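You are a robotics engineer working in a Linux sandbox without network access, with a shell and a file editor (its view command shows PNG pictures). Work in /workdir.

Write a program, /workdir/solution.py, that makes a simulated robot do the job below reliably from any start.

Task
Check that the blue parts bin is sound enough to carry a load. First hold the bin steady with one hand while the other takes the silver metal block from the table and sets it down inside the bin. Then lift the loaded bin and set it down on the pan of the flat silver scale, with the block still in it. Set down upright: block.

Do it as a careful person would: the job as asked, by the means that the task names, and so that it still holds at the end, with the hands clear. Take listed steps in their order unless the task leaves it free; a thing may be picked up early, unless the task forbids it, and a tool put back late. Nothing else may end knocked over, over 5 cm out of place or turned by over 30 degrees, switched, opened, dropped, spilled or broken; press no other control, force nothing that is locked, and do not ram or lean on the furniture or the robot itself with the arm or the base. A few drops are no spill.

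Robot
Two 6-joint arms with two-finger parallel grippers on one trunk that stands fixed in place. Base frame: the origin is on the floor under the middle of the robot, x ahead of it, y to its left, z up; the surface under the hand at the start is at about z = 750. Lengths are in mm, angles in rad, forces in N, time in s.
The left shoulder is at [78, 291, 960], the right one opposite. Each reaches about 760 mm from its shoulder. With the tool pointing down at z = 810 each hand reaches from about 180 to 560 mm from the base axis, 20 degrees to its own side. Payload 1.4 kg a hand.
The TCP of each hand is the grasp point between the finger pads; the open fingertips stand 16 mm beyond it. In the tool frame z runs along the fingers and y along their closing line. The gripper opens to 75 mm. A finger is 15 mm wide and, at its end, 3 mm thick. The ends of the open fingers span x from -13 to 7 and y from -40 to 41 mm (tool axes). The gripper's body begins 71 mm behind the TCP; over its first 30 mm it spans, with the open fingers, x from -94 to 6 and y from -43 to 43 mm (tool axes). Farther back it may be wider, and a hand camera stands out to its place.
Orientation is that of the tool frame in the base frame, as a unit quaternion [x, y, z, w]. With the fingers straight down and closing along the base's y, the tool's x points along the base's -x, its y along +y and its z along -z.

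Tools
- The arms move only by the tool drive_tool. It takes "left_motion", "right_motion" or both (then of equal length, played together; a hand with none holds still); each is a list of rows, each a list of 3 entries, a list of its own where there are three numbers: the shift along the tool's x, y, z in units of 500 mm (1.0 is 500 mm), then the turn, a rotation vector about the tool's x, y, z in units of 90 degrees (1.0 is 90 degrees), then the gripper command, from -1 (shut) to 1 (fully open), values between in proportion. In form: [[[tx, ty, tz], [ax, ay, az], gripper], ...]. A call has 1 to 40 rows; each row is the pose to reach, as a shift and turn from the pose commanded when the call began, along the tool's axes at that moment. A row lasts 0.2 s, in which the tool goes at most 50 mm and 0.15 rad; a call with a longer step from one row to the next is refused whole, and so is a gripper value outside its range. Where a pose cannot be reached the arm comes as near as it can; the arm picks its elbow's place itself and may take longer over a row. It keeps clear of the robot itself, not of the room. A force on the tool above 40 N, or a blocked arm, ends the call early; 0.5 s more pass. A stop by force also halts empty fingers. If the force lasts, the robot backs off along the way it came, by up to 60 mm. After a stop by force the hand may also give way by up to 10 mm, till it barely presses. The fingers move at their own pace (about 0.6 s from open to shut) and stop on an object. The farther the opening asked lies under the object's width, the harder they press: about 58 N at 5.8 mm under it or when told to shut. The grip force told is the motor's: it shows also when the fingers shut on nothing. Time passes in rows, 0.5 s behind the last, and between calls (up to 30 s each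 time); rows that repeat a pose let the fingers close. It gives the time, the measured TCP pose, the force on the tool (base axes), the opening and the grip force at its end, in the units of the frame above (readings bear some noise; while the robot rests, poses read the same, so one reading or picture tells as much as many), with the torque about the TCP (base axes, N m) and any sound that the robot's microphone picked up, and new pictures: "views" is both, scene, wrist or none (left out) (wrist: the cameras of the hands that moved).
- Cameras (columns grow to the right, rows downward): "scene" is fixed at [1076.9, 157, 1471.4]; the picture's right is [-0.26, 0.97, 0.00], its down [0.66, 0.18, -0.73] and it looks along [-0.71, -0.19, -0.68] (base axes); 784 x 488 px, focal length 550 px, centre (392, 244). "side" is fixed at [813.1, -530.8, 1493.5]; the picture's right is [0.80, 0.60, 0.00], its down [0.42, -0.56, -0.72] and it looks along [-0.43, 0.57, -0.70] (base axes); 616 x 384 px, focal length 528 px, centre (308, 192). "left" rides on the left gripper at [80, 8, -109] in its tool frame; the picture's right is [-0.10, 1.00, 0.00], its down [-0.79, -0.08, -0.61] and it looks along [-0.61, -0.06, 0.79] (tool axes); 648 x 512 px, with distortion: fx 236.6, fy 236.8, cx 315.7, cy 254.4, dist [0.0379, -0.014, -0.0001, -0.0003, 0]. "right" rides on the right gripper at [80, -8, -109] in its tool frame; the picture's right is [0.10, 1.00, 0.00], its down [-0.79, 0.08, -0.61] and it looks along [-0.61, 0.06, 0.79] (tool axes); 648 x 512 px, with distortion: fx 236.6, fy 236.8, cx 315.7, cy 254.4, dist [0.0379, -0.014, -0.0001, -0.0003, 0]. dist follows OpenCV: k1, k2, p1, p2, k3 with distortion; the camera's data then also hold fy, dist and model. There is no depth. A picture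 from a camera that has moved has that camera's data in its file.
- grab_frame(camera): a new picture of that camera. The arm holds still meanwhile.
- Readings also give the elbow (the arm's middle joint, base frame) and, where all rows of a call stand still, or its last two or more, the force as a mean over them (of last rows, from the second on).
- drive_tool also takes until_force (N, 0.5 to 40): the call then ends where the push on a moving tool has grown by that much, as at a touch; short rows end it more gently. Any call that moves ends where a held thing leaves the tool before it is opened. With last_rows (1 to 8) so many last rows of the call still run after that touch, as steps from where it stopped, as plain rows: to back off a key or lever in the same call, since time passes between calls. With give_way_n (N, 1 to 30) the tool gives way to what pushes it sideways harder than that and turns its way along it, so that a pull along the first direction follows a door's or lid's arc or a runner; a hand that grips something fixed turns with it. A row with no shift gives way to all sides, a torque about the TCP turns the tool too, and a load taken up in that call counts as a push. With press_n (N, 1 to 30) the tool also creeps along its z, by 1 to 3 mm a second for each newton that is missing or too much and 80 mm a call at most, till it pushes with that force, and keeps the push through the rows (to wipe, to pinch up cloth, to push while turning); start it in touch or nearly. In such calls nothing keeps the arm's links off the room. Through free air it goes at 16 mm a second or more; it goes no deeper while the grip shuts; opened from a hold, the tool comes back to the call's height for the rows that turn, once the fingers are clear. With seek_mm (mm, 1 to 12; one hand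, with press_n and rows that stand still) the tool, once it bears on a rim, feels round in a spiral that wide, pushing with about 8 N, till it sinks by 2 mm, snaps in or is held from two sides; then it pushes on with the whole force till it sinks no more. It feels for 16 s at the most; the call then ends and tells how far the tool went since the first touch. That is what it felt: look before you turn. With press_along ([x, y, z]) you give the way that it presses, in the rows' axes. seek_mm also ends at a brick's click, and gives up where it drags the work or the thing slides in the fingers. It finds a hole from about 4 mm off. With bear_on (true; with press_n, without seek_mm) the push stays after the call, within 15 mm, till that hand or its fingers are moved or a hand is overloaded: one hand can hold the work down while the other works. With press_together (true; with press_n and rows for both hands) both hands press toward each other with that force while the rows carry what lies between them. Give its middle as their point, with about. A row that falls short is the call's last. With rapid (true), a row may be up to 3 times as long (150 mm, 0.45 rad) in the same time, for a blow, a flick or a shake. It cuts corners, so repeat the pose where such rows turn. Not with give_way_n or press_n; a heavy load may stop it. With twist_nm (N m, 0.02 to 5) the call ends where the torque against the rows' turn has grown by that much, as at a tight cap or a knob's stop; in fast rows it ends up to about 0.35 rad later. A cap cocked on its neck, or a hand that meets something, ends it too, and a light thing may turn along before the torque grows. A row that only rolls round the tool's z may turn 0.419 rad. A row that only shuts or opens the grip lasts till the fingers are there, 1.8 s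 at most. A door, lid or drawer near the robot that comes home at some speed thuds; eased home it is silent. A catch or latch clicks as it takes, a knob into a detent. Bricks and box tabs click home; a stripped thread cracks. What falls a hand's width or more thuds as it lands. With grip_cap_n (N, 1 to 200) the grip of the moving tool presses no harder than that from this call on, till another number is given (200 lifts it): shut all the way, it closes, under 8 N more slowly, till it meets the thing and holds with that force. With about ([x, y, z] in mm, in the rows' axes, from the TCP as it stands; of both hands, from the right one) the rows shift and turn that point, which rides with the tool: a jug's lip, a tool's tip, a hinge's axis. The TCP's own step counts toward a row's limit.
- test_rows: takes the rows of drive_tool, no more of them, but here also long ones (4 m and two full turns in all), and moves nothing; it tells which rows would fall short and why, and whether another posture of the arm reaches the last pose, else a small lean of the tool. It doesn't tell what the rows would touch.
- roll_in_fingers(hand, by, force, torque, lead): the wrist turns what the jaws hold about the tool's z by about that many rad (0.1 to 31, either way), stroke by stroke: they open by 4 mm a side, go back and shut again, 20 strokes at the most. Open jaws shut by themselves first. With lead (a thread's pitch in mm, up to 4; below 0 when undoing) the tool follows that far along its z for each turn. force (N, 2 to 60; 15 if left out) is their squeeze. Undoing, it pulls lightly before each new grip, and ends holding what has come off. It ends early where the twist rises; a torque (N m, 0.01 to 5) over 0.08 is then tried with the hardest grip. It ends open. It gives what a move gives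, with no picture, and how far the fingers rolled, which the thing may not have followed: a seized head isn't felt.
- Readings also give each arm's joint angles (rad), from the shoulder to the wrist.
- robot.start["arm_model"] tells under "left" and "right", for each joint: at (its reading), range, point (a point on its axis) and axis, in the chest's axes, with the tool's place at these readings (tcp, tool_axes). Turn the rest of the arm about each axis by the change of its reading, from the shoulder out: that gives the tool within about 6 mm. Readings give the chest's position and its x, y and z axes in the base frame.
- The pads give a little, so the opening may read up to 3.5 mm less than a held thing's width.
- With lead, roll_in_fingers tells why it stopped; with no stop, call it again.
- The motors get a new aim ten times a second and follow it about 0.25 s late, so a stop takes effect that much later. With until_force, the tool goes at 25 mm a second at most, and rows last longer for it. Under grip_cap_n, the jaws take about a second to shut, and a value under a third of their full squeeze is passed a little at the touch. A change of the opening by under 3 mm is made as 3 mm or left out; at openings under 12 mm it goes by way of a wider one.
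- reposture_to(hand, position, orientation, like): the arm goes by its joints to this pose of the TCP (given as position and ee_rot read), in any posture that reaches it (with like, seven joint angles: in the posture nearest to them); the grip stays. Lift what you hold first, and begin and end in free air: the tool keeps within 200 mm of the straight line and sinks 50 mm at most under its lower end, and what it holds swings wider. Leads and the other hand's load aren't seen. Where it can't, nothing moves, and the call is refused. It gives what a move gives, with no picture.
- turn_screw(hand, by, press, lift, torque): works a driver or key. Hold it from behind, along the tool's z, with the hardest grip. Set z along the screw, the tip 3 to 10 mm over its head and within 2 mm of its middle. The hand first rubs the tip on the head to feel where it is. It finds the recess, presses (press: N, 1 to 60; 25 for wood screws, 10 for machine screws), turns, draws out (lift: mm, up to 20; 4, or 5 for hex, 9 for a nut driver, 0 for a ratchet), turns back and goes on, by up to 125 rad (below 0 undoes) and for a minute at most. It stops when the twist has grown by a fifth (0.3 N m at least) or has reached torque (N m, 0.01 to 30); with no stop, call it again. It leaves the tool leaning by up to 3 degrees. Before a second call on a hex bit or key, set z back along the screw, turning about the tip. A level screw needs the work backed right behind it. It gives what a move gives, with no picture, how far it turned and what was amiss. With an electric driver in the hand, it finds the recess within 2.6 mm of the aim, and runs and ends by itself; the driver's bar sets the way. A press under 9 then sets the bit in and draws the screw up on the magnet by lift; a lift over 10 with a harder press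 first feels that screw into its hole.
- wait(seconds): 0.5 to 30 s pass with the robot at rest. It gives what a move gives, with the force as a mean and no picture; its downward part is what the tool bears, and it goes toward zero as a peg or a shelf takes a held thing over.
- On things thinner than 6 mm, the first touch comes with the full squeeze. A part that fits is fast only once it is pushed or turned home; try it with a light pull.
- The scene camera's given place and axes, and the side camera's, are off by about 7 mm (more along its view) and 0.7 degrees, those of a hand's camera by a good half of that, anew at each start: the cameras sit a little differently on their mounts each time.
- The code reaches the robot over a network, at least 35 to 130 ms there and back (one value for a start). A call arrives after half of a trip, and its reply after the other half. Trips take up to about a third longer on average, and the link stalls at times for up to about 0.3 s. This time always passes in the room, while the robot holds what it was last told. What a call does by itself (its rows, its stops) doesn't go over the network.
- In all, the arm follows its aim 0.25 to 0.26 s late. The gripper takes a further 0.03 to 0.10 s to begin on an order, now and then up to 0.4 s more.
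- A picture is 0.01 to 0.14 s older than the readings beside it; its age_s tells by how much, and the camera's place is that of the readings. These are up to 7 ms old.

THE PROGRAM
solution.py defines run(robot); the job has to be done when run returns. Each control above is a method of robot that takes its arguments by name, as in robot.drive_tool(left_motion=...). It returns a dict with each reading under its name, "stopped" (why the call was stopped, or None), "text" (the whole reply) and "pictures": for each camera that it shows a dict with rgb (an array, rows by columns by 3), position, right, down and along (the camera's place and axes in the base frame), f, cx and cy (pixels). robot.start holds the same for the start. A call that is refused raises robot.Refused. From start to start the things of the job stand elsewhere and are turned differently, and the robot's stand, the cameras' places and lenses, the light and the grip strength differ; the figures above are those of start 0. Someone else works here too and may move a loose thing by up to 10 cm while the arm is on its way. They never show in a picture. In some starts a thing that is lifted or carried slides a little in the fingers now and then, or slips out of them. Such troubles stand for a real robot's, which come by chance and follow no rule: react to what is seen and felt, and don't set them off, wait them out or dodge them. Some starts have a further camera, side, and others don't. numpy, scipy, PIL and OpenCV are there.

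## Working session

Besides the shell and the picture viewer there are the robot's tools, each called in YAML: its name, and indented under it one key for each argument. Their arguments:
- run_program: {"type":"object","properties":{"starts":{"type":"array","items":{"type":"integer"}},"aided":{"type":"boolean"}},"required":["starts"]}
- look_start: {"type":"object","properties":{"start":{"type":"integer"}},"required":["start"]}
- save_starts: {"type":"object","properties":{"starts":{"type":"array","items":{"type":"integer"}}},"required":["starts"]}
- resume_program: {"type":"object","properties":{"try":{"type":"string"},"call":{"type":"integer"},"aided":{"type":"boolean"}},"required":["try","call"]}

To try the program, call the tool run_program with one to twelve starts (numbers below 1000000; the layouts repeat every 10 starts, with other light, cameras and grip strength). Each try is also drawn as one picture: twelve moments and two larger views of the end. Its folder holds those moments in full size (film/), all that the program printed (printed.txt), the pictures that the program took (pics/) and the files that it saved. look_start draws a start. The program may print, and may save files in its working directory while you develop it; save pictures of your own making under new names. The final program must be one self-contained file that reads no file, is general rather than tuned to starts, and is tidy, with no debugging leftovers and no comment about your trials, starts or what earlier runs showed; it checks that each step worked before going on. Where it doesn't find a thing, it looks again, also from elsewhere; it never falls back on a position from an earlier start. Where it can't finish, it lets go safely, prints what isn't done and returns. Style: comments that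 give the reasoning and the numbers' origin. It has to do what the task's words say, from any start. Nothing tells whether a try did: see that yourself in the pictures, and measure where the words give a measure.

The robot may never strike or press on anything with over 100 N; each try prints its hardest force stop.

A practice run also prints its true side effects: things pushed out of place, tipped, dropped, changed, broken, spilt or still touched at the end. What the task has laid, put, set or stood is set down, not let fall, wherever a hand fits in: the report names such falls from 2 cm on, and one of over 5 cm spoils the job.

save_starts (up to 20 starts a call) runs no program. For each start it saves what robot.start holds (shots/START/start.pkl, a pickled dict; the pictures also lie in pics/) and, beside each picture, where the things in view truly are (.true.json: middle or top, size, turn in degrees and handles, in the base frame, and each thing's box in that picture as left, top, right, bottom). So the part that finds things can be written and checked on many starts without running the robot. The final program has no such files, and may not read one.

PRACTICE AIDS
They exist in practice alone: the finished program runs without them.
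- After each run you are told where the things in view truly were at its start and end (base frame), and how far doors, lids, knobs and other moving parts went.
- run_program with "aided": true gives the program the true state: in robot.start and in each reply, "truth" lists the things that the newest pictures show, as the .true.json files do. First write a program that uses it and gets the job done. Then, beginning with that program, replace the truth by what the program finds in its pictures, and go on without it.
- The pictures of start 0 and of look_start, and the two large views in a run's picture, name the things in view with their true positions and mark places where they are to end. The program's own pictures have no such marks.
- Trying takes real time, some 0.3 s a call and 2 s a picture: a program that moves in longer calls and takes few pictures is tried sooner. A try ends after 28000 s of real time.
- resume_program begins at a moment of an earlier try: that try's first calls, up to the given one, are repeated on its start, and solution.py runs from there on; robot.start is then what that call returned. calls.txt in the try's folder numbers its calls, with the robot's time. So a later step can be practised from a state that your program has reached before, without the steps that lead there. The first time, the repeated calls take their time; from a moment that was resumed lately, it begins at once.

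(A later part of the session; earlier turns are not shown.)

```bash
cd /workdir && sed -n 900,1370p solution.py
```

```text
                return ((found - view.project(points, camera)) * across).sum(1)

            miss = misses(np.zeros(12))
            slopes = np.array([(miss - misses(change)) * 100 for change in np.diag(np.r_[leeway[t], leeway[v]]) / 100])
            shares[t, v - len(things)] = (weight * (np.abs(miss) < 1.6)).sum() / (len(miss) + 5)
            # Far misses are mostly other edges. The errors of neighbouring points go together,
            # so each counts as good to 2 pixels only.
            weight = weight / (1 + (2 * miss / reach) ** 2) ** 2 / 2**2
            index = np.r_[6 * t:6 * t + 6, 6 * v:6 * v + 6]
            normal[np.ix_(index, index)] += slopes * weight @ slopes.T
            gradient[index] += slopes * weight @ miss
        state += np.linalg.solve(normal, gradient).reshape(-1, 6) * leeway
        for view, error in zip(views, state[len(things):]):
            view.error = error.copy()
    return [corrected(pose, error, pose[0]) for (_, pose, _), error in zip(things, state)], shares


def search(shape, views, base, reach, step, turns, allowed=None):
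    """Try the thing at shifts of up to reach and at turns about the vertical, from the pose base.

    Finds the pose that the views together like best, and gives for each view the
    score and the pose of its own best match within its camera's leeway of that.
    """
    offsets = step * np.arange(-(reach // step), reach // step + 1.0)
    dx, dy, index = combinations(offsets, offsets, np.arange(len(turns)))
    places, axes = base[0] + np.c_[dx, dy, 0 * dx], (yawed(turns) @ base[1])[index]
    spots = places[::len(turns)]
    free = allowed(spots) if allowed else True
    expected = np.linalg.norm(spots - base[0], axis=1) < 35
    size, total, volumes = (len(offsets), len(offsets), len(turns)), 0, []
    for view in views:
        # First the cheap test: however it is turned, the thing's core has its colour.
        # Near where it is expected, the core may as well be hidden.
        pixels = view.project(spots[:, None] + shape.core)
        core = view.look_up(view.blue if shape is BIN_SHAPE else view.metal, pixels).sum(1)
        likely = core >= 0.5 * ~expected + 0.55 * view.shows(pixels).sum(1)
        tried = np.flatnonzero(np.repeat(free & likely, len(turns)))
        colours = np.ones(len(tried)) if shape is BIN_SHAPE else colour_scores(view, shape, places[tried], axes[tried])
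        alive, volume = tried[colours > 0], np.zeros(len(places))
        blur = np.clip(0.5 * step * view.magnification(base[0]), 1.3, 6)  # half a step of the search
        volume[alive] = colours[colours > 0] * edge_scores(view, shape, places[alive], axes[alive], blur)
        cells = round(1.5 * view.doubt(base[0]) / step)
        volumes.append((volume.reshape(size), cells))
        # Any picture has chance matches of about 0.25; only what is beyond that adds up.
        excess, width = np.maximum(volume - 0.25, 0).reshape(size), 2 * cells + 1
        nearby = maximum_filter(excess, (width, width, 3), mode=("nearest", "nearest", "wrap"))
        total = total + nearby + excess / width**2
    (x, y, k), matches = np.unravel_index(total.argmax(), size), []
    for volume, cells in volumes:
        near = [np.clip(np.arange(i - cells, i + cells + 1), 0, len(offsets) - 1) for i in (x, y)]
        xs, ys, ks = combinations(*near, [k - 1, k, k + 1])
        scores = volume[xs, ys, ks % len(turns)]  # after all its turns a shape looks as it did at first
        own = scores.argmax()
        angle = turns[0] + ks[own] * (turns[1] - turns[0])
        matches.append((scores[own], (base[0] + [offsets[xs[own]], offsets[ys[own]], 0], yawed(angle) @ base[1])))
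    return matches


Sighting = namedtuple("Sighting", "score pose views")
NOTHING = Sighting(0.0, None, [])
SEEN = 0.42  # true matches score 0.45 to 0.9, chance ones up to 0.4
FAINT = 0.3  # but metal against the grey floor has next to no outline, and a tipped camera misses more of it
QUARTER_TURNS, END_OVER_END = yawed(np.arange(4) * np.pi / 2), turn([np.pi, 0, 0])
LEVEL = np.array([20, 20, 0.01, 1e-4, 1e-4, 0.2])  # leeway of a thing that rests on something level
KNOWN = spread(0.01, 1e-4)                         # and of one that is taken as known


def best_of(sightings):
    return max(sightings, key=lambda sighting: sighting.score)


def search_camera(shape, view, pose):
    """Try many errors of a camera, ever closer round the best; gives that score and where the thing then seems to be.

    A hand's camera may be tipped by several degrees, which no level pose of a large thing close by makes up for.
    """
    draws, best = np.random.default_rng(0).standard_normal((800, 6)), np.zeros(6)
    for width, blur in ((1.3, 6), (0.5, 3.5), (0.2, 2)):
        errors = best + width * view.leeway * draws
        axes = turn(errors[:, 3:])
        places, axes = view.pivot + axes @ (pose[0] - view.pivot) + errors[:, :3], axes @ pose[1]
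        scores = edge_scores(view, shape, places, axes, blur) - 0.006 * ((errors / view.leeway) ** 2).sum(1)
        best = errors[scores.argmax()]
    return scores.max(), corrected(pose, best, view.pivot)


def locate(shape, views, base, reach, step, turns, allowed=None, expected=False):
    """Search for a thing, then fit it and the cameras that see it. The score adds up over these views.

    If the thing is expected at base, a hand's faint match right there is worth a closer try.
    """
    matches = search(shape, views, base, reach, step, np.asarray(turns) * DEG, allowed)
    faint = [expected and view.camera in OTHER and FAINT < score <= SEEN and gap(own, base)[0] < 35
             for view, (score, own) in zip(views, matches)]
    trust = [score**3 / view.doubt(base[0]) * (score > SEEN or retry)
             for view, (score, _), retry in zip(views, matches, faint)]
    if not max(trust):
        return NOTHING
    pose, scores = matches[np.argmax(trust)][1], {}
    for view, (score, own), retry in zip(views, matches, faint):
        if retry or shape is BIN_SHAPE and view.camera in OTHER:
            score, own = search_camera(shape, view, own if retry else pose)
        if score > SEEN:
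            view = copy(view)
            view.align(own, pose)
            scores[view] = score
    (pose,), (shares,) = fit([(shape, pose, LEVEL)], list(scores))
    # A hand is mostly 2 to 6 degrees off its reading: a match that needs far more is false, as is one lost in the fit.
    seen = [view for view, share in zip(scores, shares) if share > 0.25 and np.linalg.norm(view.error[3:]) < 9 * DEG]
    return Sighting(0.25 + sum(scores[view] - 0.25 for view in seen), pose, seen) if seen else NOTHING


def display_first(views, scale):
    """The scale's outline is the same both ways round; the end with display and button has far more edges."""
    x, y = combinations(np.arange(-40.0, 66.0, 4.0), np.arange(-98.0, -73.0, 4.0))
    strip, votes = np.c_[x, y, np.full(len(x), SCALE_HEIGHT)], 0.0
    for view in views:
        busy = np.abs(view.grain(SCALE_SHAPE, 1.0))
        for way in (1, -1):
            pixels = view.project(to_world(scale, strip * [way, way, 1]))
            votes += way * (view.look_up(busy, pixels) - 0.12 * view.shows(pixels)).sum()
    return scale if votes > 0 else (scale[0], scale[1] @ yawed(np.pi))


def scale_uncovered(view, scale, bin_pose):
    """The share of the scale's plate in place of which the view shows wood."""
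    x, y = combinations(*(np.linspace(-half, half, 12) for half in SCALE - 12))
    plate, eye = to_world(scale, np.c_[x, y, np.full(len(x), SCALE_HEIGHT)]), view.pose[0]
    in_sight = np.isinf(bin_hits(bin_pose, eye, plate - eye))  # the bin's label has the colour of wood
    return (view.look_up(view.wood, view.project(plate)) * in_sight).mean()


def same_way(found, before):
    """Of the eight frames that fit the found block, the one that goes best with its pose before."""
    top = before[1][:, 2]
    if abs(top @ found[1][:, 2]) < 0.5:  # the upper end of a toppled block points the way it went
        top = np.sign(top[2]) * (found[0] - before[0]) * [1, 1, 0] + UP
    axes = found[1] if top @ found[1][:, 2] > 0 else found[1] @ END_OVER_END
    return found[0], max(axes @ QUARTER_TURNS, key=lambda axes: np.trace(axes.T @ before[1]))


def long_faces(block):
    """The poses of the block's four long faces: origin in the face's middle, y its outward normal."""
    return [(block[0] + BLOCK[1] * axes[:, 1], axes) for axes in block[1] @ QUARTER_TURNS]


def read_face(view, face):
    """How much of the variation on a long face a label explains: above zero towards +z, below towards -z.

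    The label is a lighter or darker patch with a dark line of text. None where the face is not well seen.
    """
    sight = to_local(face, view.pose[0])
    squareness = sight[1] / np.linalg.norm(sight)
    detail = squareness * view.magnification(face[0])  # pixels per mm
    x, z = combinations(np.arange(-14.0, 15.0), np.arange(-21.0, 22.0))
    pixels = view.project(to_world(face, np.c_[x, 0 * x, z]))
    if squareness < 0.35 or detail < 0.2 or view.shows(pixels).mean() < 0.95:
        return None
    light, plain = sample(view.light, pixels), [np.ones(len(x)), x, z, z**2]

    def regress(columns):
        weights = np.linalg.lstsq(np.transpose(columns), light, rcond=None)[0]
        return weights, np.mean((light - weights @ columns) ** 2)

    def patch(half, middle):  # as blurred as in the picture
        return np.prod([1 + np.tanh((h - np.abs(q)) * detail) for h, q in zip(half, (x, z - middle))], axis=0) / 4

    variation, scores = regress(plain)[1], [0.0]
    for end, off in itertools.product((1, -1), (-3, -1.5, 0, 1.5, 3)):  # the pose may be off by some mm
        weights, rest = regress(plain + [patch(half, end * LABEL_RISE + off) for half in (LABEL, LABEL_TEXT)])
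        if weights[-1] < 0:
            scores.append(end * (variation - rest) / (variation + 0.015**2))  # 0.015: the pictures' grain
    return max(scores, key=abs)


def follow(shape, views, guesses, leeway):
    """Fit a thing that may be off the ground from each guess, the likeliest first; scores the share of edges found."""
    best = NOTHING
    for guess in guesses:
        copies = [copy(view) for view in views]
        (pose,), shares = fit([(shape, guess, leeway)], copies, (24, 18, 13, 10, 7, 5, 3, 2))
        score = np.sort(shares[0])[-2:].mean()  # one view of several may have it hidden
        if score > best.score + 0.04:
            best = Sighting(score, pose, copies)
    return best


def shows_table(views, points):
    """For an array of points at the table's height, whether one of the views has wood there."""
    return np.any([view.look_up(view.other * (view.warmth > -0.02) * (view.warmth < 0.4), view.project(points)) > 0.6
                   for view in views], axis=0)


# ---------------------------------------------------------------- arms and cameras

ROW_TIME, MAX_ROWS = 0.2, 40  # from the description of drive_tool, as are the units below
SHIFT_UNIT, TURN_UNIT = 500.0, np.pi / 2
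FREE, CAREFUL, GENTLE = 200.0, 110.0, 55.0  # top speeds in mm/s
RADIAN = 330.0                              # a turn of 1 rad counts as this many mm
HANGING_LAG, MOST_LAG = 45.0, 125.0         # with the bin off the ground the tool hangs 50 to 95 mm from its aim
# How far off a camera may be, from the robot's description; each match of it with the others narrows that.
HAND_LEEWAY, FIXED_LEEWAY, LEAST_LEEWAY = spread(9, 3 * DEG), spread(6, 0.6 * DEG), spread(1.5, 0.15 * DEG)


def way_length(a, b):
    distance, angle = gap(a, b)
    return max(distance, RADIAN * angle)


class Link:
    """The robot, with its latest readings and the pictures taken since."""

    def __init__(self, robot):
        self.robot = robot
        self.reply = robot.start
        self.pictures = dict(robot.start["pictures"])

    def drive(self, hand, rows):
        try:
            self.reply = self.robot.drive_tool(**{hand + "_motion": rows}, views="none")
        except self.robot.Refused as refusal:
            raise Trouble(f"the {hand} arm refused a move: {refusal}")
        self.pictures = {}

    def reposture(self, hand, pose):
        """Command a pose outright, in the arm's present posture. Tells whether the robot agreed."""
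        quaternion = Rotation.from_matrix(pose[1]).as_quat().tolist()
        try:
            self.reply = self.robot.reposture_to(hand=hand, position=pose[0].tolist(), orientation=quaternion,
                                                 like=self.reply[hand + "_joint angles"])
        except self.robot.Refused:
            return False
        self.pictures = {}
        return True

    def picture(self, camera):
        if camera not in self.pictures:
            self.pictures[camera] = self.robot.grab_frame(camera=camera)["pictures"][camera]
        return self.pictures[camera]


class Arm:
    """One arm. Three poses matter: the commanded one (aim), the one read, and the true one.

    The joints are soft, so a load pulls the read pose centimetres off the aim. The true
    pose is a few degrees and mm off the read one; the hand's camera tells by how much.
    """

    def __init__(self, link, hand):
        self.link, self.hand = link, hand
        self.aim = self.read
        self.error, self.leeway = np.zeros(6), HAND_LEEWAY
        self.asked_opening = FULL_OPENING
        self.grip = None     # the tool's pose in the frame of what it grips
        self.refuge = None   # where to put that thing in case of trouble, as long as it is off the ground

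    @property
    def read(self):
        reply = self.link.reply
        return np.array(reply[self.hand + "_position"]), Rotation.from_quat(reply[self.hand + "_ee_rot"]).as_matrix()

    @property
    def pose(self):
        return corrected(self.read, self.error, self.read[0])

    @property
    def held_pose(self):
        return compose(self.pose, inverse(self.grip))

    @property
    def opening(self):
        return self.link.reply[self.hand + "_opening"]

    @property
    def has_lost_it(self):
        return self.grip is not None and self.opening < 1  # empty fingers read 0, on the bin's wall about 3

    def held_turned(self, angle):
        """The held thing's pose, had it turned between the pads by this angle."""
        return compose((self.pose[0], self.pose[1] @ turn([0, angle, 0])), inverse(self.grip))

    def balls(self):
        return balls_at(self.hand, self.pose, self.opening)

    def set_aim(self, aim):
        """Command this aim outright. Rows count from the robot's own aim, which is not told and may be astray."""
        self.aim = aim
        self.link.reposture(self.hand, aim)

    def arrive(self, way):
        """Note where a move of the aim through these poses ended, and raise what went wrong. Tells if it was whole."""
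        stopped = self.link.reply["stopped"]
        short = re.search(r"out of reach.*?row (\d+)", self.link.reply["text"])  # this ends a call as well
        if stopped:
            self.set_aim(self.read)
        elif short:  # the row before that one could be reached, and bears the load
            self.set_aim([self.aim, *way][int(short[1]) - 1])
        else:
            self.aim = way[-1]
        if self.has_lost_it:
            raise Trouble(f"it slipped out of the {self.hand} hand")
        if stopped:
            raise Trouble(f"the {self.hand} arm stopped: {stopped}")
        return not short

    def drive(self, aim, speed, rest=1):
        """Take the aim along a straight line, easing in and out, and rest there for some rows."""
        length = way_length(self.aim, aim)
        # The hand's error changes with posture: after 400 mm it is as good as unknown.
        self.leeway = np.minimum(self.leeway + HAND_LEEWAY * length / 400, HAND_LEEWAY)
        count = int(np.pi / 2 * length / (speed * ROW_TIME)) + 1
        shares = np.r_[(1 - np.cos(np.pi * np.arange(1, count + 1) / count)) / 2, np.ones(rest)]
        way, fingers = list(zip(*between(self.aim, aim, shares))), 2 * self.asked_opening / FULL_OPENING - 1
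        for first in range(0, len(way), MAX_ROWS):
            part = way[first:first + MAX_ROWS]
            steps = [compose(inverse(self.aim), pose) for pose in part]
            rows = [[(shift / SHIFT_UNIT).tolist(), (turn_vector(axes) / TURN_UNIT).tolist(), fingers]
                    for shift, axes in steps]
            self.link.drive(self.hand, rows)
            if not self.arrive(part):
                break
        if way_length(self.aim, aim) > 45:  # a smaller miss is left to the checks of the step in hand
            raise Trouble(f"the {self.hand} hand can't reach so far")

    @property
    def lag(self):
        return gap(self.aim, self.read)[0]

    def aim_for(self, goal, lead):
        """The aim that takes the tool to a true pose; with lead, it stays as far ahead of the tool as it is now."""
        place, axes = goal[0] - self.error[:3], turn(-self.error[3:]) @ goal[1]
        return (place + self.aim[0] - self.read[0], self.aim[1] @ self.read[1].T @ axes) if lead else (place, axes)

    def move(self, goal, speed, lead=False):
        """Go to a true pose."""
        if lead and self.lag > MOST_LAG:
            self.set_aim(self.read)
            raise Trouble(f"something holds the {self.hand} hand back")
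        aim = self.aim_for(goal, lead)
        # drive_tool may take the sag under the bin for a blocked arm, and then lets it drop by that much.
        # So short steps of a hanging load go by the joints, with the check above in place of that one.
        if lead and self.lag > HANGING_LAG and way_length(self.aim, aim) < 60 and self.link.reposture(self.hand, aim):
            self.arrive([aim])
        else:
            self.drive(aim, speed)

    def settle(self, goal, within, tries=3):
        """Lead the aim by what is still missing, till the tool is within (mm, rad) of a true pose."""
        for _ in range(tries):
            if not differ(self.pose, goal, *within):
                return
            self.move(goal, GENTLE, lead=True)

    def set_opening(self, opening):
        self.asked_opening = opening
        self.drive(self.aim, GENTLE, rest=4)  # the fingers take up to 0.4 s to begin and 0.6 s to shut


class Cameras:
    """Makes views of the latest pictures, and keeps what is learnt about the cameras' errors."""

    def __init__(self, link, arms):
        self.link, self.arms = link, arms
        self.fixed = [camera for camera in link.pictures if camera not in arms]
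        self.mounts = {camera: SimpleNamespace(error=np.zeros(6), leeway=FIXED_LEEWAY) for camera in self.fixed} | arms

    def view(self, camera):
        mount = self.mounts[camera]
        pivot = mount.read[0] if camera in self.arms else None
        view = View(camera, self.link.picture(camera), mount.error, mount.leeway, pivot)
        for arm in self.arms.values():
            centres, radii = arm.balls()
            view.hide(centres, radii + (7 if arm is mount else 15))  # a hand's own place in its picture is better known
        return view

    def views(self, *arms):
        """The views of the fixed cameras and of these hands."""
        return [self.view(camera) for camera in self.fixed + [arm.hand for arm in arms]]

    def forget(self, fixed_too):
        """Learn the errors anew; a false match may have spoilt them."""
        for camera, mount in self.mounts.items():
            if camera in self.arms or fixed_too:
                mount.error, mount.leeway = np.zeros(6), HAND_LEEWAY if camera in self.arms else FIXED_LEEWAY

    def adopt(self, sighting):
        for view in sighting.views:
            mount = self.mounts[view.camera]
            mount.error, mount.leeway = view.error, np.maximum(mount.leeway / 2, LEAST_LEEWAY)
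        return sighting.pose


# ---------------------------------------------------------------- the job

ROUNDS = 30        # an untroubled job takes three
MOST_TROUBLES = 6  # in a row, with no hand getting hold of anything
MOVED_REACH = 130  # someone may move a thing by 100 mm
FALL_REACH = 240   # and a dropped block may tumble about as far before that
TABLE_MIDDLE, TABLE_REACH = standing(460, -30, 0), 430  # this square takes in all that the arms can work at
LAID = np.zeros(3), turn([np.pi / 2, 0, 0])  # the block's frame within that of the lying shape
SURE = {"bin": 0.55, "scale": 0.7, "block": 0.6}  # scores beyond those of chance matches, also of several views
# Where a hand goes to look for a thing that is not found; its camera sees 250 mm around each.
SWEEP = [np.array([x, y, TABLE_Z]) for x, y in ((450, 0), (620, 150), (330, -250), (330, 250), (600, -220))]


class Job:
    """Works in rounds: look where everything is, then do the next step that this calls for."""

    def __init__(self, robot):
        self.link = Link(robot)
        self.arms = {hand: Arm(self.link, hand) for hand in OTHER}
        self.cameras = Cameras(self.link, self.arms)
        self.bin = self.block = self.scale = None  # their poses as last known
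        self.holder = None     # the arm that has the bin by its wall
        self.loaded = False    # whether the block was set down in the bin and still stands there
        self.bin_fell = False  # whether the bin has slipped and not been set down since
        self.top_known = True  # whether the block's +z is surely its top; not so after a fall
        self.troubles = 0      # since a hand last got hold of something

    @property
    def free_arms(self):
        return [arm for arm in self.arms.values() if arm is not self.holder]

    def room(self, arm, block=False, is_bare=None):
        return Room(self.bin, self.block if block else None, self.arms[OTHER[arm.hand]].balls(), is_bare)

    # ---- what is the case

    def inside_bin(self, places):
        return ground_distance(self.bin, places, BIN_FOOT - BLOCK[0] / 2) < 0

    def block_stands_in_bin(self):
        return is_upright(self.block) and self.inside_bin(self.block[0])

    def share_over_scale(self, bin_pose, margin=0):
        """The share of the bin's foot that is over the scale, or within margin of it."""
        x, y = combinations(np.linspace(-1, 1, 9), np.linspace(-1, 1, 13))
        foot = to_world(bin_pose, np.c_[x, y, 0 * x] * np.r_[BIN_FOOT, 0])
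        return (ground_distance(self.scale, foot, SCALE - SCALE_CORNER) < SCALE_CORNER + margin).mean()

    def bin_on_pan(self):
        """Whether the bin's middle is well within the pan, and its foot off the tare button."""
        off = np.abs(to_local(self.scale, self.bin[0]) - PAN)
        return off[:2].max() < 50 and tare_clearance(self.scale, self.bin[0][None], self.bin[1][None])[0] > 2

    def note(self, name, pose):
        """The bin, the block or the scale is now at this pose; a block in the bin has gone along with it."""
        if name == "bin" and self.block is not None and self.inside_bin(self.block[0]):
            self.block = compose(pose, compose(inverse(self.bin), self.block))
        setattr(self, name, pose)

    def rested(self, bin_pose):
        """The bin's pose, were it to stand level on the scale or on the table, whichever is more under it."""
        on_scale = self.share_over_scale(bin_pose) > 0.4
        return standing(*bin_pose[0][:2], yaw_of(bin_pose), TABLE_Z + SCALE_HEIGHT * on_scale)

    # ---- looking

    def see_bin(self, arms):
        """Find the resting bin, near where it was first: with an end hidden it looks the same both ways round."""
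        views, found = self.cameras.views(*arms), NOTHING
        if self.bin is not None:
            found = locate(BIN_SHAPE, views, self.bin, MOVED_REACH, 10, np.arange(-90, 90, 7.5))
        if found.score < 0.5:
            found = best_of([found, locate(BIN_SHAPE, views, TABLE_MIDDLE, TABLE_REACH, 10, np.arange(0, 360, 7.5))])
        return found

    def see_footing(self, arms):
        """Find the bin and, by the scale, its height and lean too: it may stand on the plate or on its edge."""
        found = self.see_bin(arms)
        if not found.score or self.scale is None or not self.share_over_scale(found.pose, margin=20):
```

```bash
cd /workdir && sed -n 1450,1900p solution.py
```

```text
            self.note(name, self.cameras.adopt(found))
        self.park(looker)
        return found if found.score >= SURE[name] else None

    def find_top(self, found):
        """After a fall the block's ends look alike but for its label: look at face after face till that shows."""
        unread = [k for k, face in enumerate(long_faces(self.block)) if face[1][2, 1] > -0.5]
        looks = [(k, arm) for k in unread for arm in self.free_arms]
        while True:
            for view, k in itertools.product(found.views, list(unread)):
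                score = read_face(view, long_faces(found.pose)[k])
                if score is not None and abs(score) > 0.55:  # a label scores over 0.8, a bare face under 0.25
                    self.block = self.block if score > 0 else (self.block[0], self.block[1] @ END_OVER_END)
                    self.top_known = True
                    return
                if score is not None and k in unread:
                    unread.remove(k)
            looks = [look for look in looks if look[0] in unread]
            if not looks:
                # The label may be underneath: then the block is stood up the likelier way, and read again.
                self.top_known = not is_lying(self.block)
                return
            k, arm = looks.pop(0)
            place, axes = long_faces(self.block)[k]
            if self.look_at(arm, place, (axes[:, 1] + UP) / np.linalg.norm(axes[:, 1] + UP)):
                found = self.see_block([arm], as_it_was=True)
                self.park(arm)

    def survey(self):
        """Look where the three things are. Tells whether the bin stands level."""
        for name, see in (("bin", self.see_footing), ("scale", self.see_scale)):
            if not self.seek(name, see):
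                raise Trouble(f"the {name} is not to be seen")
        if lean_of(self.bin) > 3.2 * DEG and self.block is not None:  # 18 mm under one corner tip it by 3.9 degrees
            return False
        self.note("bin", self.rested(self.bin))
        before = self.block
        found = self.seek("block", self.see_block)
        if not found:
            if before is not None:  # it may have toppled, and lean on the bin or be hidden by it
                self.top_known = False
                self.make_room()
            raise Trouble("the block was not to be seen")
        if abs(self.block[1][:, 2] @ (UP if before is None else before[1][:, 2])) < 0.8:
            self.top_known = False
        if not self.top_known:
            self.find_top(found)
        self.loaded = self.loaded and self.block_stands_in_bin()
        return True

    def bare_test(self, *harmless):
        """A test of points on the table: are they seen to be bare now, or by a harmless thing (pose, half sizes)?"""
        views = self.cameras.views(*self.free_arms)

        def is_bare(points):
            off_scale = ground_distance(self.scale, points, SCALE) > 0  # in a glare its plate looks like the table
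            bare = shows_table(views, points) & off_scale
            for pose, half in harmless:
                bare |= box_distance(to_local(pose, points)[..., :len(half)], 0, half) < 25
            return bare

        return is_bare

    def watch_block(self, arm):
        """See how the block sits in the fingers: it may have turned about the pads, or slid down."""
        view = self.cameras.view(arm.hand)
        view.leeway = KNOWN  # only the block's place in the hand is in question
        guesses = [[shifted(arm.held_turned(angle * DEG), -drop * UP) for drop in (0, 10) for angle in angles]
                   for angles in ([0], [-12, 12])]
        straight, turned = (follow(BLOCK_SHAPE, [view], poses, spread(5, 3 * DEG)) for poses in guesses)
        # The fingers hide so many edges that a turned block may fit better by chance, by up to 0.1.
        found = turned if turned.score > straight.score + 0.12 else straight
        if found.score > 0.45:
            arm.grip = compose(inverse(found.pose), arm.pose)

    def watch_rim(self, arm):
        """Over the bin, see by its outline where the hand is: the new posture and the load have changed its error."""
        view = self.cameras.view(arm.hand)
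        view.hide(to_world(arm.held_pose, np.outer([-25, 0, 25], UP)), np.full(3, 30.0))
        found = follow(BIN_SHAPE, [view], [self.bin], KNOWN)
        if found.score > 0.6:  # false fits find about half of the edges at most
            block = compose(corrected(arm.read, found.views[0].error, arm.read[0]), inverse(arm.grip))
            arm.error = arm.error + np.r_[block[0] - arm.held_pose[0], 0, 0, 0]  # so few edges tell the turn poorly

    def watch_bin(self):
        """See how the carried bin hangs: the hand bends under it, and the wall may turn between the pads."""
        arm = self.holder
        guesses = [arm.held_turned(angle * DEG) for angle in (0, -12, 12)]
        found = follow(BIN_SHAPE, self.cameras.views(*self.free_arms), guesses, spread(12, 5 * DEG))
        if found.score > 0.45:
            arm.grip = compose(inverse(found.pose), arm.pose)
        self.note("bin", arm.held_pose)

    # ---- small steps

    def travel(self, arm, goal):
        route = plan_route(arm.hand, arm.pose, goal, self.room(arm, block=True), arm.asked_opening)
        if route is None:
            raise Trouble(f"the {arm.hand} hand has no free way")
        for pose in route:
            arm.move(pose, FREE)

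    def park(self, arm):
        if arm is not None and differ(arm.pose, PARK[arm.hand], 40, 10 * DEG):
            arm.asked_opening = FULL_OPENING
            self.travel(arm, PARK[arm.hand])
            arm.set_aim(arm.aim)

    def take(self, arm, name, grip, opening, widths, see):
        """Grip the bin or the block. The hand looks twice on its way down, and goes by what its own camera sees."""
        middle, rises = (BIN_HEIGHT / 2 * UP, (130, WALL_RISE)) if name == "bin" else (0, (130, 55))
        thing, arm.asked_opening, seen = getattr(self, name), opening, False
        if name == "block" and self.inside_bin(thing[0]):
            rises = (190, 130)  # still over the rim
        for rise, next_rise in zip(rises, (rises[1], 0)):
            room = self.room(arm, block=name == "bin")
            look = plan_look(arm.hand, compose(thing, grip), thing[0] + middle, rise, next_rise, room, opening)
            if rise == rises[0]:
                self.travel(arm, look)
            else:
                arm.move(look, CAREFUL)
            found, before = see([arm]), thing
            if not found.score:
                raise Trouble(f"the {name} is out of sight")
            seen = seen or any(view.camera == arm.hand for view in found.views)
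            thing = self.cameras.adopt(found)
            self.note(name, thing)
            if differ(thing, before, 30, 12 * DEG):
                raise Trouble(f"the {name} is not where it was")
            look = compose(thing, compose(inverse(before), look))
        if not seen:
            raise Trouble(f"the {arm.hand} hand does not see the {name}")
        tool = compose(thing, grip)
        if gap(arm.pose, look)[0] > 8:
            arm.move(look, GENTLE)
        arm.move(tool, GENTLE)
        # The hand's height is the least sure: its body may come to rest on the bin's rim, or a fingertip on the table.
        # Pressing on would only drag things. A finger that has landed on top of the thing is 30 mm short.
        short = arm.pose[0][2] - tool[0][2]
        tool = shifted(tool, max(short - 3, 0) * UP)
        if short < 18:
            arm.settle(tool, (4.5, 2 * DEG), tries=2)
        if short >= 18 or differ(arm.pose, tool, 15, 8 * DEG):
            raise Trouble(f"something keeps the {arm.hand} hand from the {name}")
        grip = compose(inverse(thing), arm.pose)
        arm.set_opening(0)
        if not widths[0] < arm.opening < widths[1]:
            arm.set_opening(opening)
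            raise Trouble(f"the {arm.hand} hand did not get hold of the {name}")
        arm.grip, self.troubles = grip, 0

    def bring(self, arm, pose, speed, within=(6, 2 * DEG)):
        """Take the held thing to a pose, making up for the arm's sag.

        Under the bin, friction holds the arm up to 20 mm high or low, by the way its joints
        turn. So the bin goes in steps of 15 mm, each of which makes up for the last.
        """
        count = int(way_length(arm.held_pose, pose) / 15) + 1 if arm is self.holder else 1
        for step in zip(*between(arm.held_pose, pose, np.arange(1, count + 1) / count)):
            arm.move(compose(step, arm.grip), speed, lead=True)
        arm.settle(compose(pose, arm.grip), within)

    def set_down(self, arm, pose, leeway=15):
        """Lower the held thing from just over a pose till it rests there, at most leeway higher."""
        origin, arm.refuge = arm.refuge, pose  # should anything go wrong from here on, this is the nearest place
        arm.drive(arm.aim_for(compose(pose, arm.grip), lead=True), GENTLE / 2)
        # Now the lead that bore the weight is given up. The aim ends 10 mm too low, more than
        # the height can be wrong by; so soft an arm presses with a few newtons then.
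        arm.move(compose(shifted(pose, -10 * UP), arm.grip), GENTLE)
        if arm.held_pose[0][2] > pose[0][2] + leeway:
            arm.refuge = origin
            raise Trouble(f"what the {arm.hand} hand holds does not get down to its place")
        arm.refuge = None
        self.note("bin" if arm is self.holder else "block", pose)

    def let_go(self, arm):
        """Open the fingers if they are on something, rise till they are over the bin's rim, and park."""
        arm.grip = arm.refuge = None
        if arm is self.holder:
            self.holder = None
        if arm.asked_opening == 0 and arm.opening > 1:
            arm.set_opening(WALL_OPENING if arm.opening < BLOCK[0] else LOOSE_OPENING)
        clear = (TABLE_Z if self.bin is None else self.bin[0][2]) + BIN_HEIGHT - WALL_DEPTH + WALL_RISE
        if arm.pose[0][2] < clear:
            arm.move(at_height(arm.pose, clear), CAREFUL)
        self.park(arm)

    # ---- large steps

    def hold_bin(self, hand, grip):
        arm = self.arms[hand]
        if self.holder is not None:
            self.let_go(self.holder)
        self.park(self.arms[OTHER[hand]])
        self.take(arm, "bin", grip, WALL_OPENING, (1.5, 5.5), self.see_bin)
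        self.holder = arm
        # Shutting may have drawn the bin to the fingers by some mm.
        self.note("bin", self.cameras.adopt(self.see_bin(self.free_arms)) or self.bin)
        arm.grip = compose(inverse(self.bin), arm.pose)

    def hold_for_carrying(self):
        """Keep the grip on the bin if it reaches the pan, else take one that does."""
        arm = self.holder
        if arm is not None and np.isfinite(plan_goal(arm.hand, arm.grip, self.bin, self.scale)[0]):
            return
        hand, grip = plan_carry(self.bin, self.block, self.scale)
        if hand is None:
            raise Trouble("no grip carries the bin to the pan")
        self.hold_bin(hand, grip)

    def move_block(self, arm, hold, spot):
        """Take the block by this hold and set it down at spot."""
        self.take(arm, "block", hold, BLOCK_OPENING, (32, 40), lambda arms: self.see_block(arms, as_it_was=True))
        arm.refuge = self.block
        for pose in block_way(self.block, spot, self.bin):
            self.bring(arm, pose, CAREFUL)
            self.watch_block(arm)
        if self.inside_bin(spot[0]):
            self.watch_rim(arm)
            arm.settle(compose(pose, arm.grip), (6, 3 * DEG))
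        tool = compose(spot, arm.grip)
        if np.min(self.room(arm).check_lift(arm.hand, tool[0][None], tool[1][None], LOOSE_OPENING, 60)) < 0:
            raise Trouble("the block has slid too far in the fingers")
        if self.holder is not None and self.holder.has_lost_it:
            raise Trouble("the bin is no longer held")
        self.bring(arm, shifted(spot, 14 * UP), CAREFUL, (6, 1.5 * DEG))
        self.set_down(arm, spot)
        self.loaded = self.block_stands_in_bin()
        self.let_go(arm)

    def load_block(self):
        """The next step towards a block that stands in the bin."""
        held_before = self.holder is not None
        if not held_before:
            _, hand, grip = plan_hold(self.bin, self.block, self.scale)
            if hand is not None:
                self.hold_bin(hand, grip)
        if self.holder is not None:
            arm, = self.free_arms
            _, hold, spot = plan_loading(arm.hand, self.block, self.bin, self.holder.grip, self.room(arm))
            if hold is not None:
                return self.move_block(arm, hold, spot)
        if held_before and plan_hold(self.bin, self.block, self.scale)[0] < DETOUR_COST:
            self.let_go(self.holder)  # another grip on the bin will do
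        elif not self.clear_block():
            if not self.block_stands_in_bin():
                return self.make_room()
            print("The block fell into the bin and stands there; no hand fits in to set it down anew.")
            self.loaded = True

    def clear_block(self):
        """Take a block that is not upright, or can't be loaded from there, to a better place; False if no hand can."""
        for arm in self.free_arms:
            self.park(arm)
        is_bare = self.bare_test((self.block, BLOCK + 5))
        loader = loader_for(self.scale)
        plans = [(*plan_clearing(arm.hand, loader, self.block, self.bin, self.room(arm, is_bare=is_bare)), arm)
                 for arm in self.free_arms]
        _, hold, spot, arm = min(plans, key=lambda plan: plan[0])
        if hold is not None and (not is_upright(self.block) or gap(spot, self.block)[0] > 45):
            self.move_block(arm, hold, spot)
            return True
        if self.holder is None:
            return False
        self.let_go(self.holder)
        return self.clear_block()

    def make_room(self):
        """Carry the bin to where it is less in the way of the block, or easier to load."""
        grips = [(cost + 2, hand, grip) for hand in OTHER for cost, grip in plan_grips(hand, self.bin, self.block)]
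        if self.holder is not None:
            grips.append((0, self.holder.hand, self.holder.grip))
        hand, grip, goal = plan_shift(grips, self.bin, self.block, self.scale, self.bare_test((self.bin, BIN_TOP - 10)))
        if goal is None:
            raise Trouble("the block is out of reach or sight, and there is no better place for the bin")
        if self.holder is None or grip is not self.holder.grip:
            self.hold_bin(hand, grip)
        self.carry_bin(lambda: goal)

    def pan_goal(self):
        """Where the held bin is to go; the scale is looked at again, as it may have been moved."""
        found = self.see_scale(self.free_arms)
        if found.score < SURE["scale"]:
            raise Trouble("the scale is not where it was")
        self.scale = found.pose
        cost, goal = plan_goal(self.holder.hand, self.holder.grip, self.bin, self.scale)
        if not np.isfinite(cost):
            raise Trouble("the pan is out of reach by this grip")
        return goal

    def carry_bin(self, goal_of):
        """Lift the held bin, carry it level and set it down at goal_of(), which is asked anew on the way."""
        arm, height = self.holder, TABLE_Z + CARRY_HEIGHT
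        is_bare = self.bare_test((self.bin, BIN_TOP), (self.scale, SCALE))
        arm.refuge, here = self.bin, at_height(self.rested(self.bin), height)
        self.bring(arm, here, GENTLE)
        for _ in range(12):
            self.watch_bin()
            goal = goal_of()
            distance, angle = gap(here, at_height(goal, height))
            if distance < 12 and angle < 8 * DEG:
                break
            if gap(self.bin, here)[1] > 4 * DEG:
                self.bring(arm, here, GENTLE, (8, 2 * DEG))
            here = plan_leg(arm.hand, arm.grip, here, goal, self.scale, is_bare)
            self.bring(arm, here, CAREFUL)
        for rise in (CARRY_HEIGHT - SCALE_HEIGHT - 10, 14, 14):
            self.bring(arm, shifted(goal, rise * UP), GENTLE, (4, 1.2 * DEG))
            self.watch_bin()
            if not differ(self.bin, shifted(goal, 14 * UP), 8, 2.5 * DEG):
                break
        self.set_down(arm, goal)
        self.bin_fell = False
        self.let_go(arm)

    def step(self):
        """Do what is due next. Tells whether the job was found done."""
        level = self.survey()
        if self.loaded and level and self.bin_on_pan() and self.holder is None and not self.bin_fell:
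            return True
        if self.loaded:
            self.hold_for_carrying()
            self.carry_bin(self.pan_goal)
        elif level and self.bin[0][2] == TABLE_Z:
            self.load_block()
        else:  # on the scale only one hand would reach it
            self.make_room()
        return False

    # ---- after a trouble

    def note_slip(self, arm):
        """What slipped out is to be looked for under the hand."""
        if arm is self.holder:
            self.note("bin", self.rested(arm.held_pose))
            self.bin_fell = True
        else:
            self.block, self.top_known, self.loaded = arm.held_pose, False, False
        arm.grip = arm.refuge = None

    def put_back(self, arm, right_here):
        """Set the held thing down where it was taken from, or right under where it is."""
        ends = arm.held_pose, arm.refuge
        if arm is self.holder:
            way = [at_height(pose, TABLE_Z + CARRY_HEIGHT) for pose in ends]
        else:
            way = block_way(*ends, self.bin)
        spot = arm.refuge
        if right_here or gap(*way)[0] < 30:
            way, spot = [], (np.r_[way[0][0][:2], spot[0][2]], spot[1])
        for pose in way:
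            self.bring(arm, pose, GENTLE)
        if arm.held_pose[0][2] > spot[0][2] + 14:
            self.bring(arm, shifted(spot, 14 * UP), GENTLE)
        self.set_down(arm, spot, leeway=50 if right_here else 15)

    def regroup(self, keep_hold):
        """Put back what is still in the air and clear the hands; one that only steadies the bin may stay."""
        for attempt in range(5):
            try:
                for arm in sorted(self.arms.values(), key=lambda arm: arm is self.holder):
                    if arm.has_lost_it:
                        self.note_slip(arm)
                    if arm.refuge is not None:
                        self.put_back(arm, right_here=attempt > 1)
                    elif keep_hold and arm is self.holder and arm.grip is not None:
                        continue
                    self.let_go(arm)
                return
            except Trouble as trouble:
                print(f"While clearing the hands: {trouble}.")

    def finish(self):
        """Tells whether the job got done."""
        for _ in range(ROUNDS):
            try:
                if self.step():
                    return True
            except Exception as trouble:  # nor must a computation that fails on some picture leave things in the air
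                print(f"Trouble: {trouble}.")
                self.regroup(keep_hold=True)
                self.troubles += 1
                self.cameras.forget(fixed_too=self.troubles > 1)
                if self.troubles >= MOST_TROUBLES or any(arm.refuge for arm in self.arms.values()):
                    break
        self.regroup(keep_hold=False)
        return False


def run(robot):
    job = Job(robot)
    if job.finish():
        print("Done: the bin stands on the scale's pan with the block upright in it.")
    elif job.loaded:
        print("Not done: the block stands in the bin, but the bin is not on the scale's pan.")
    else:
        print("Not done: the block does not stand in the bin, and the loaded bin is not on the scale's pan.")
```

```bash
cd /workdir && cp solution.py final_c.py && rm -rf src_v8 && cp -r src src_v8 && grep -n -E "truth|open\(|pickle|imwrite|FAULT" solution.py; md5sum solution.py final_c.py
```

```text
067a9dbe23857e2d2ae1f877f72048e4  solution.py
067a9dbe23857e2d2ae1f877f72048e4  final_c.py
```

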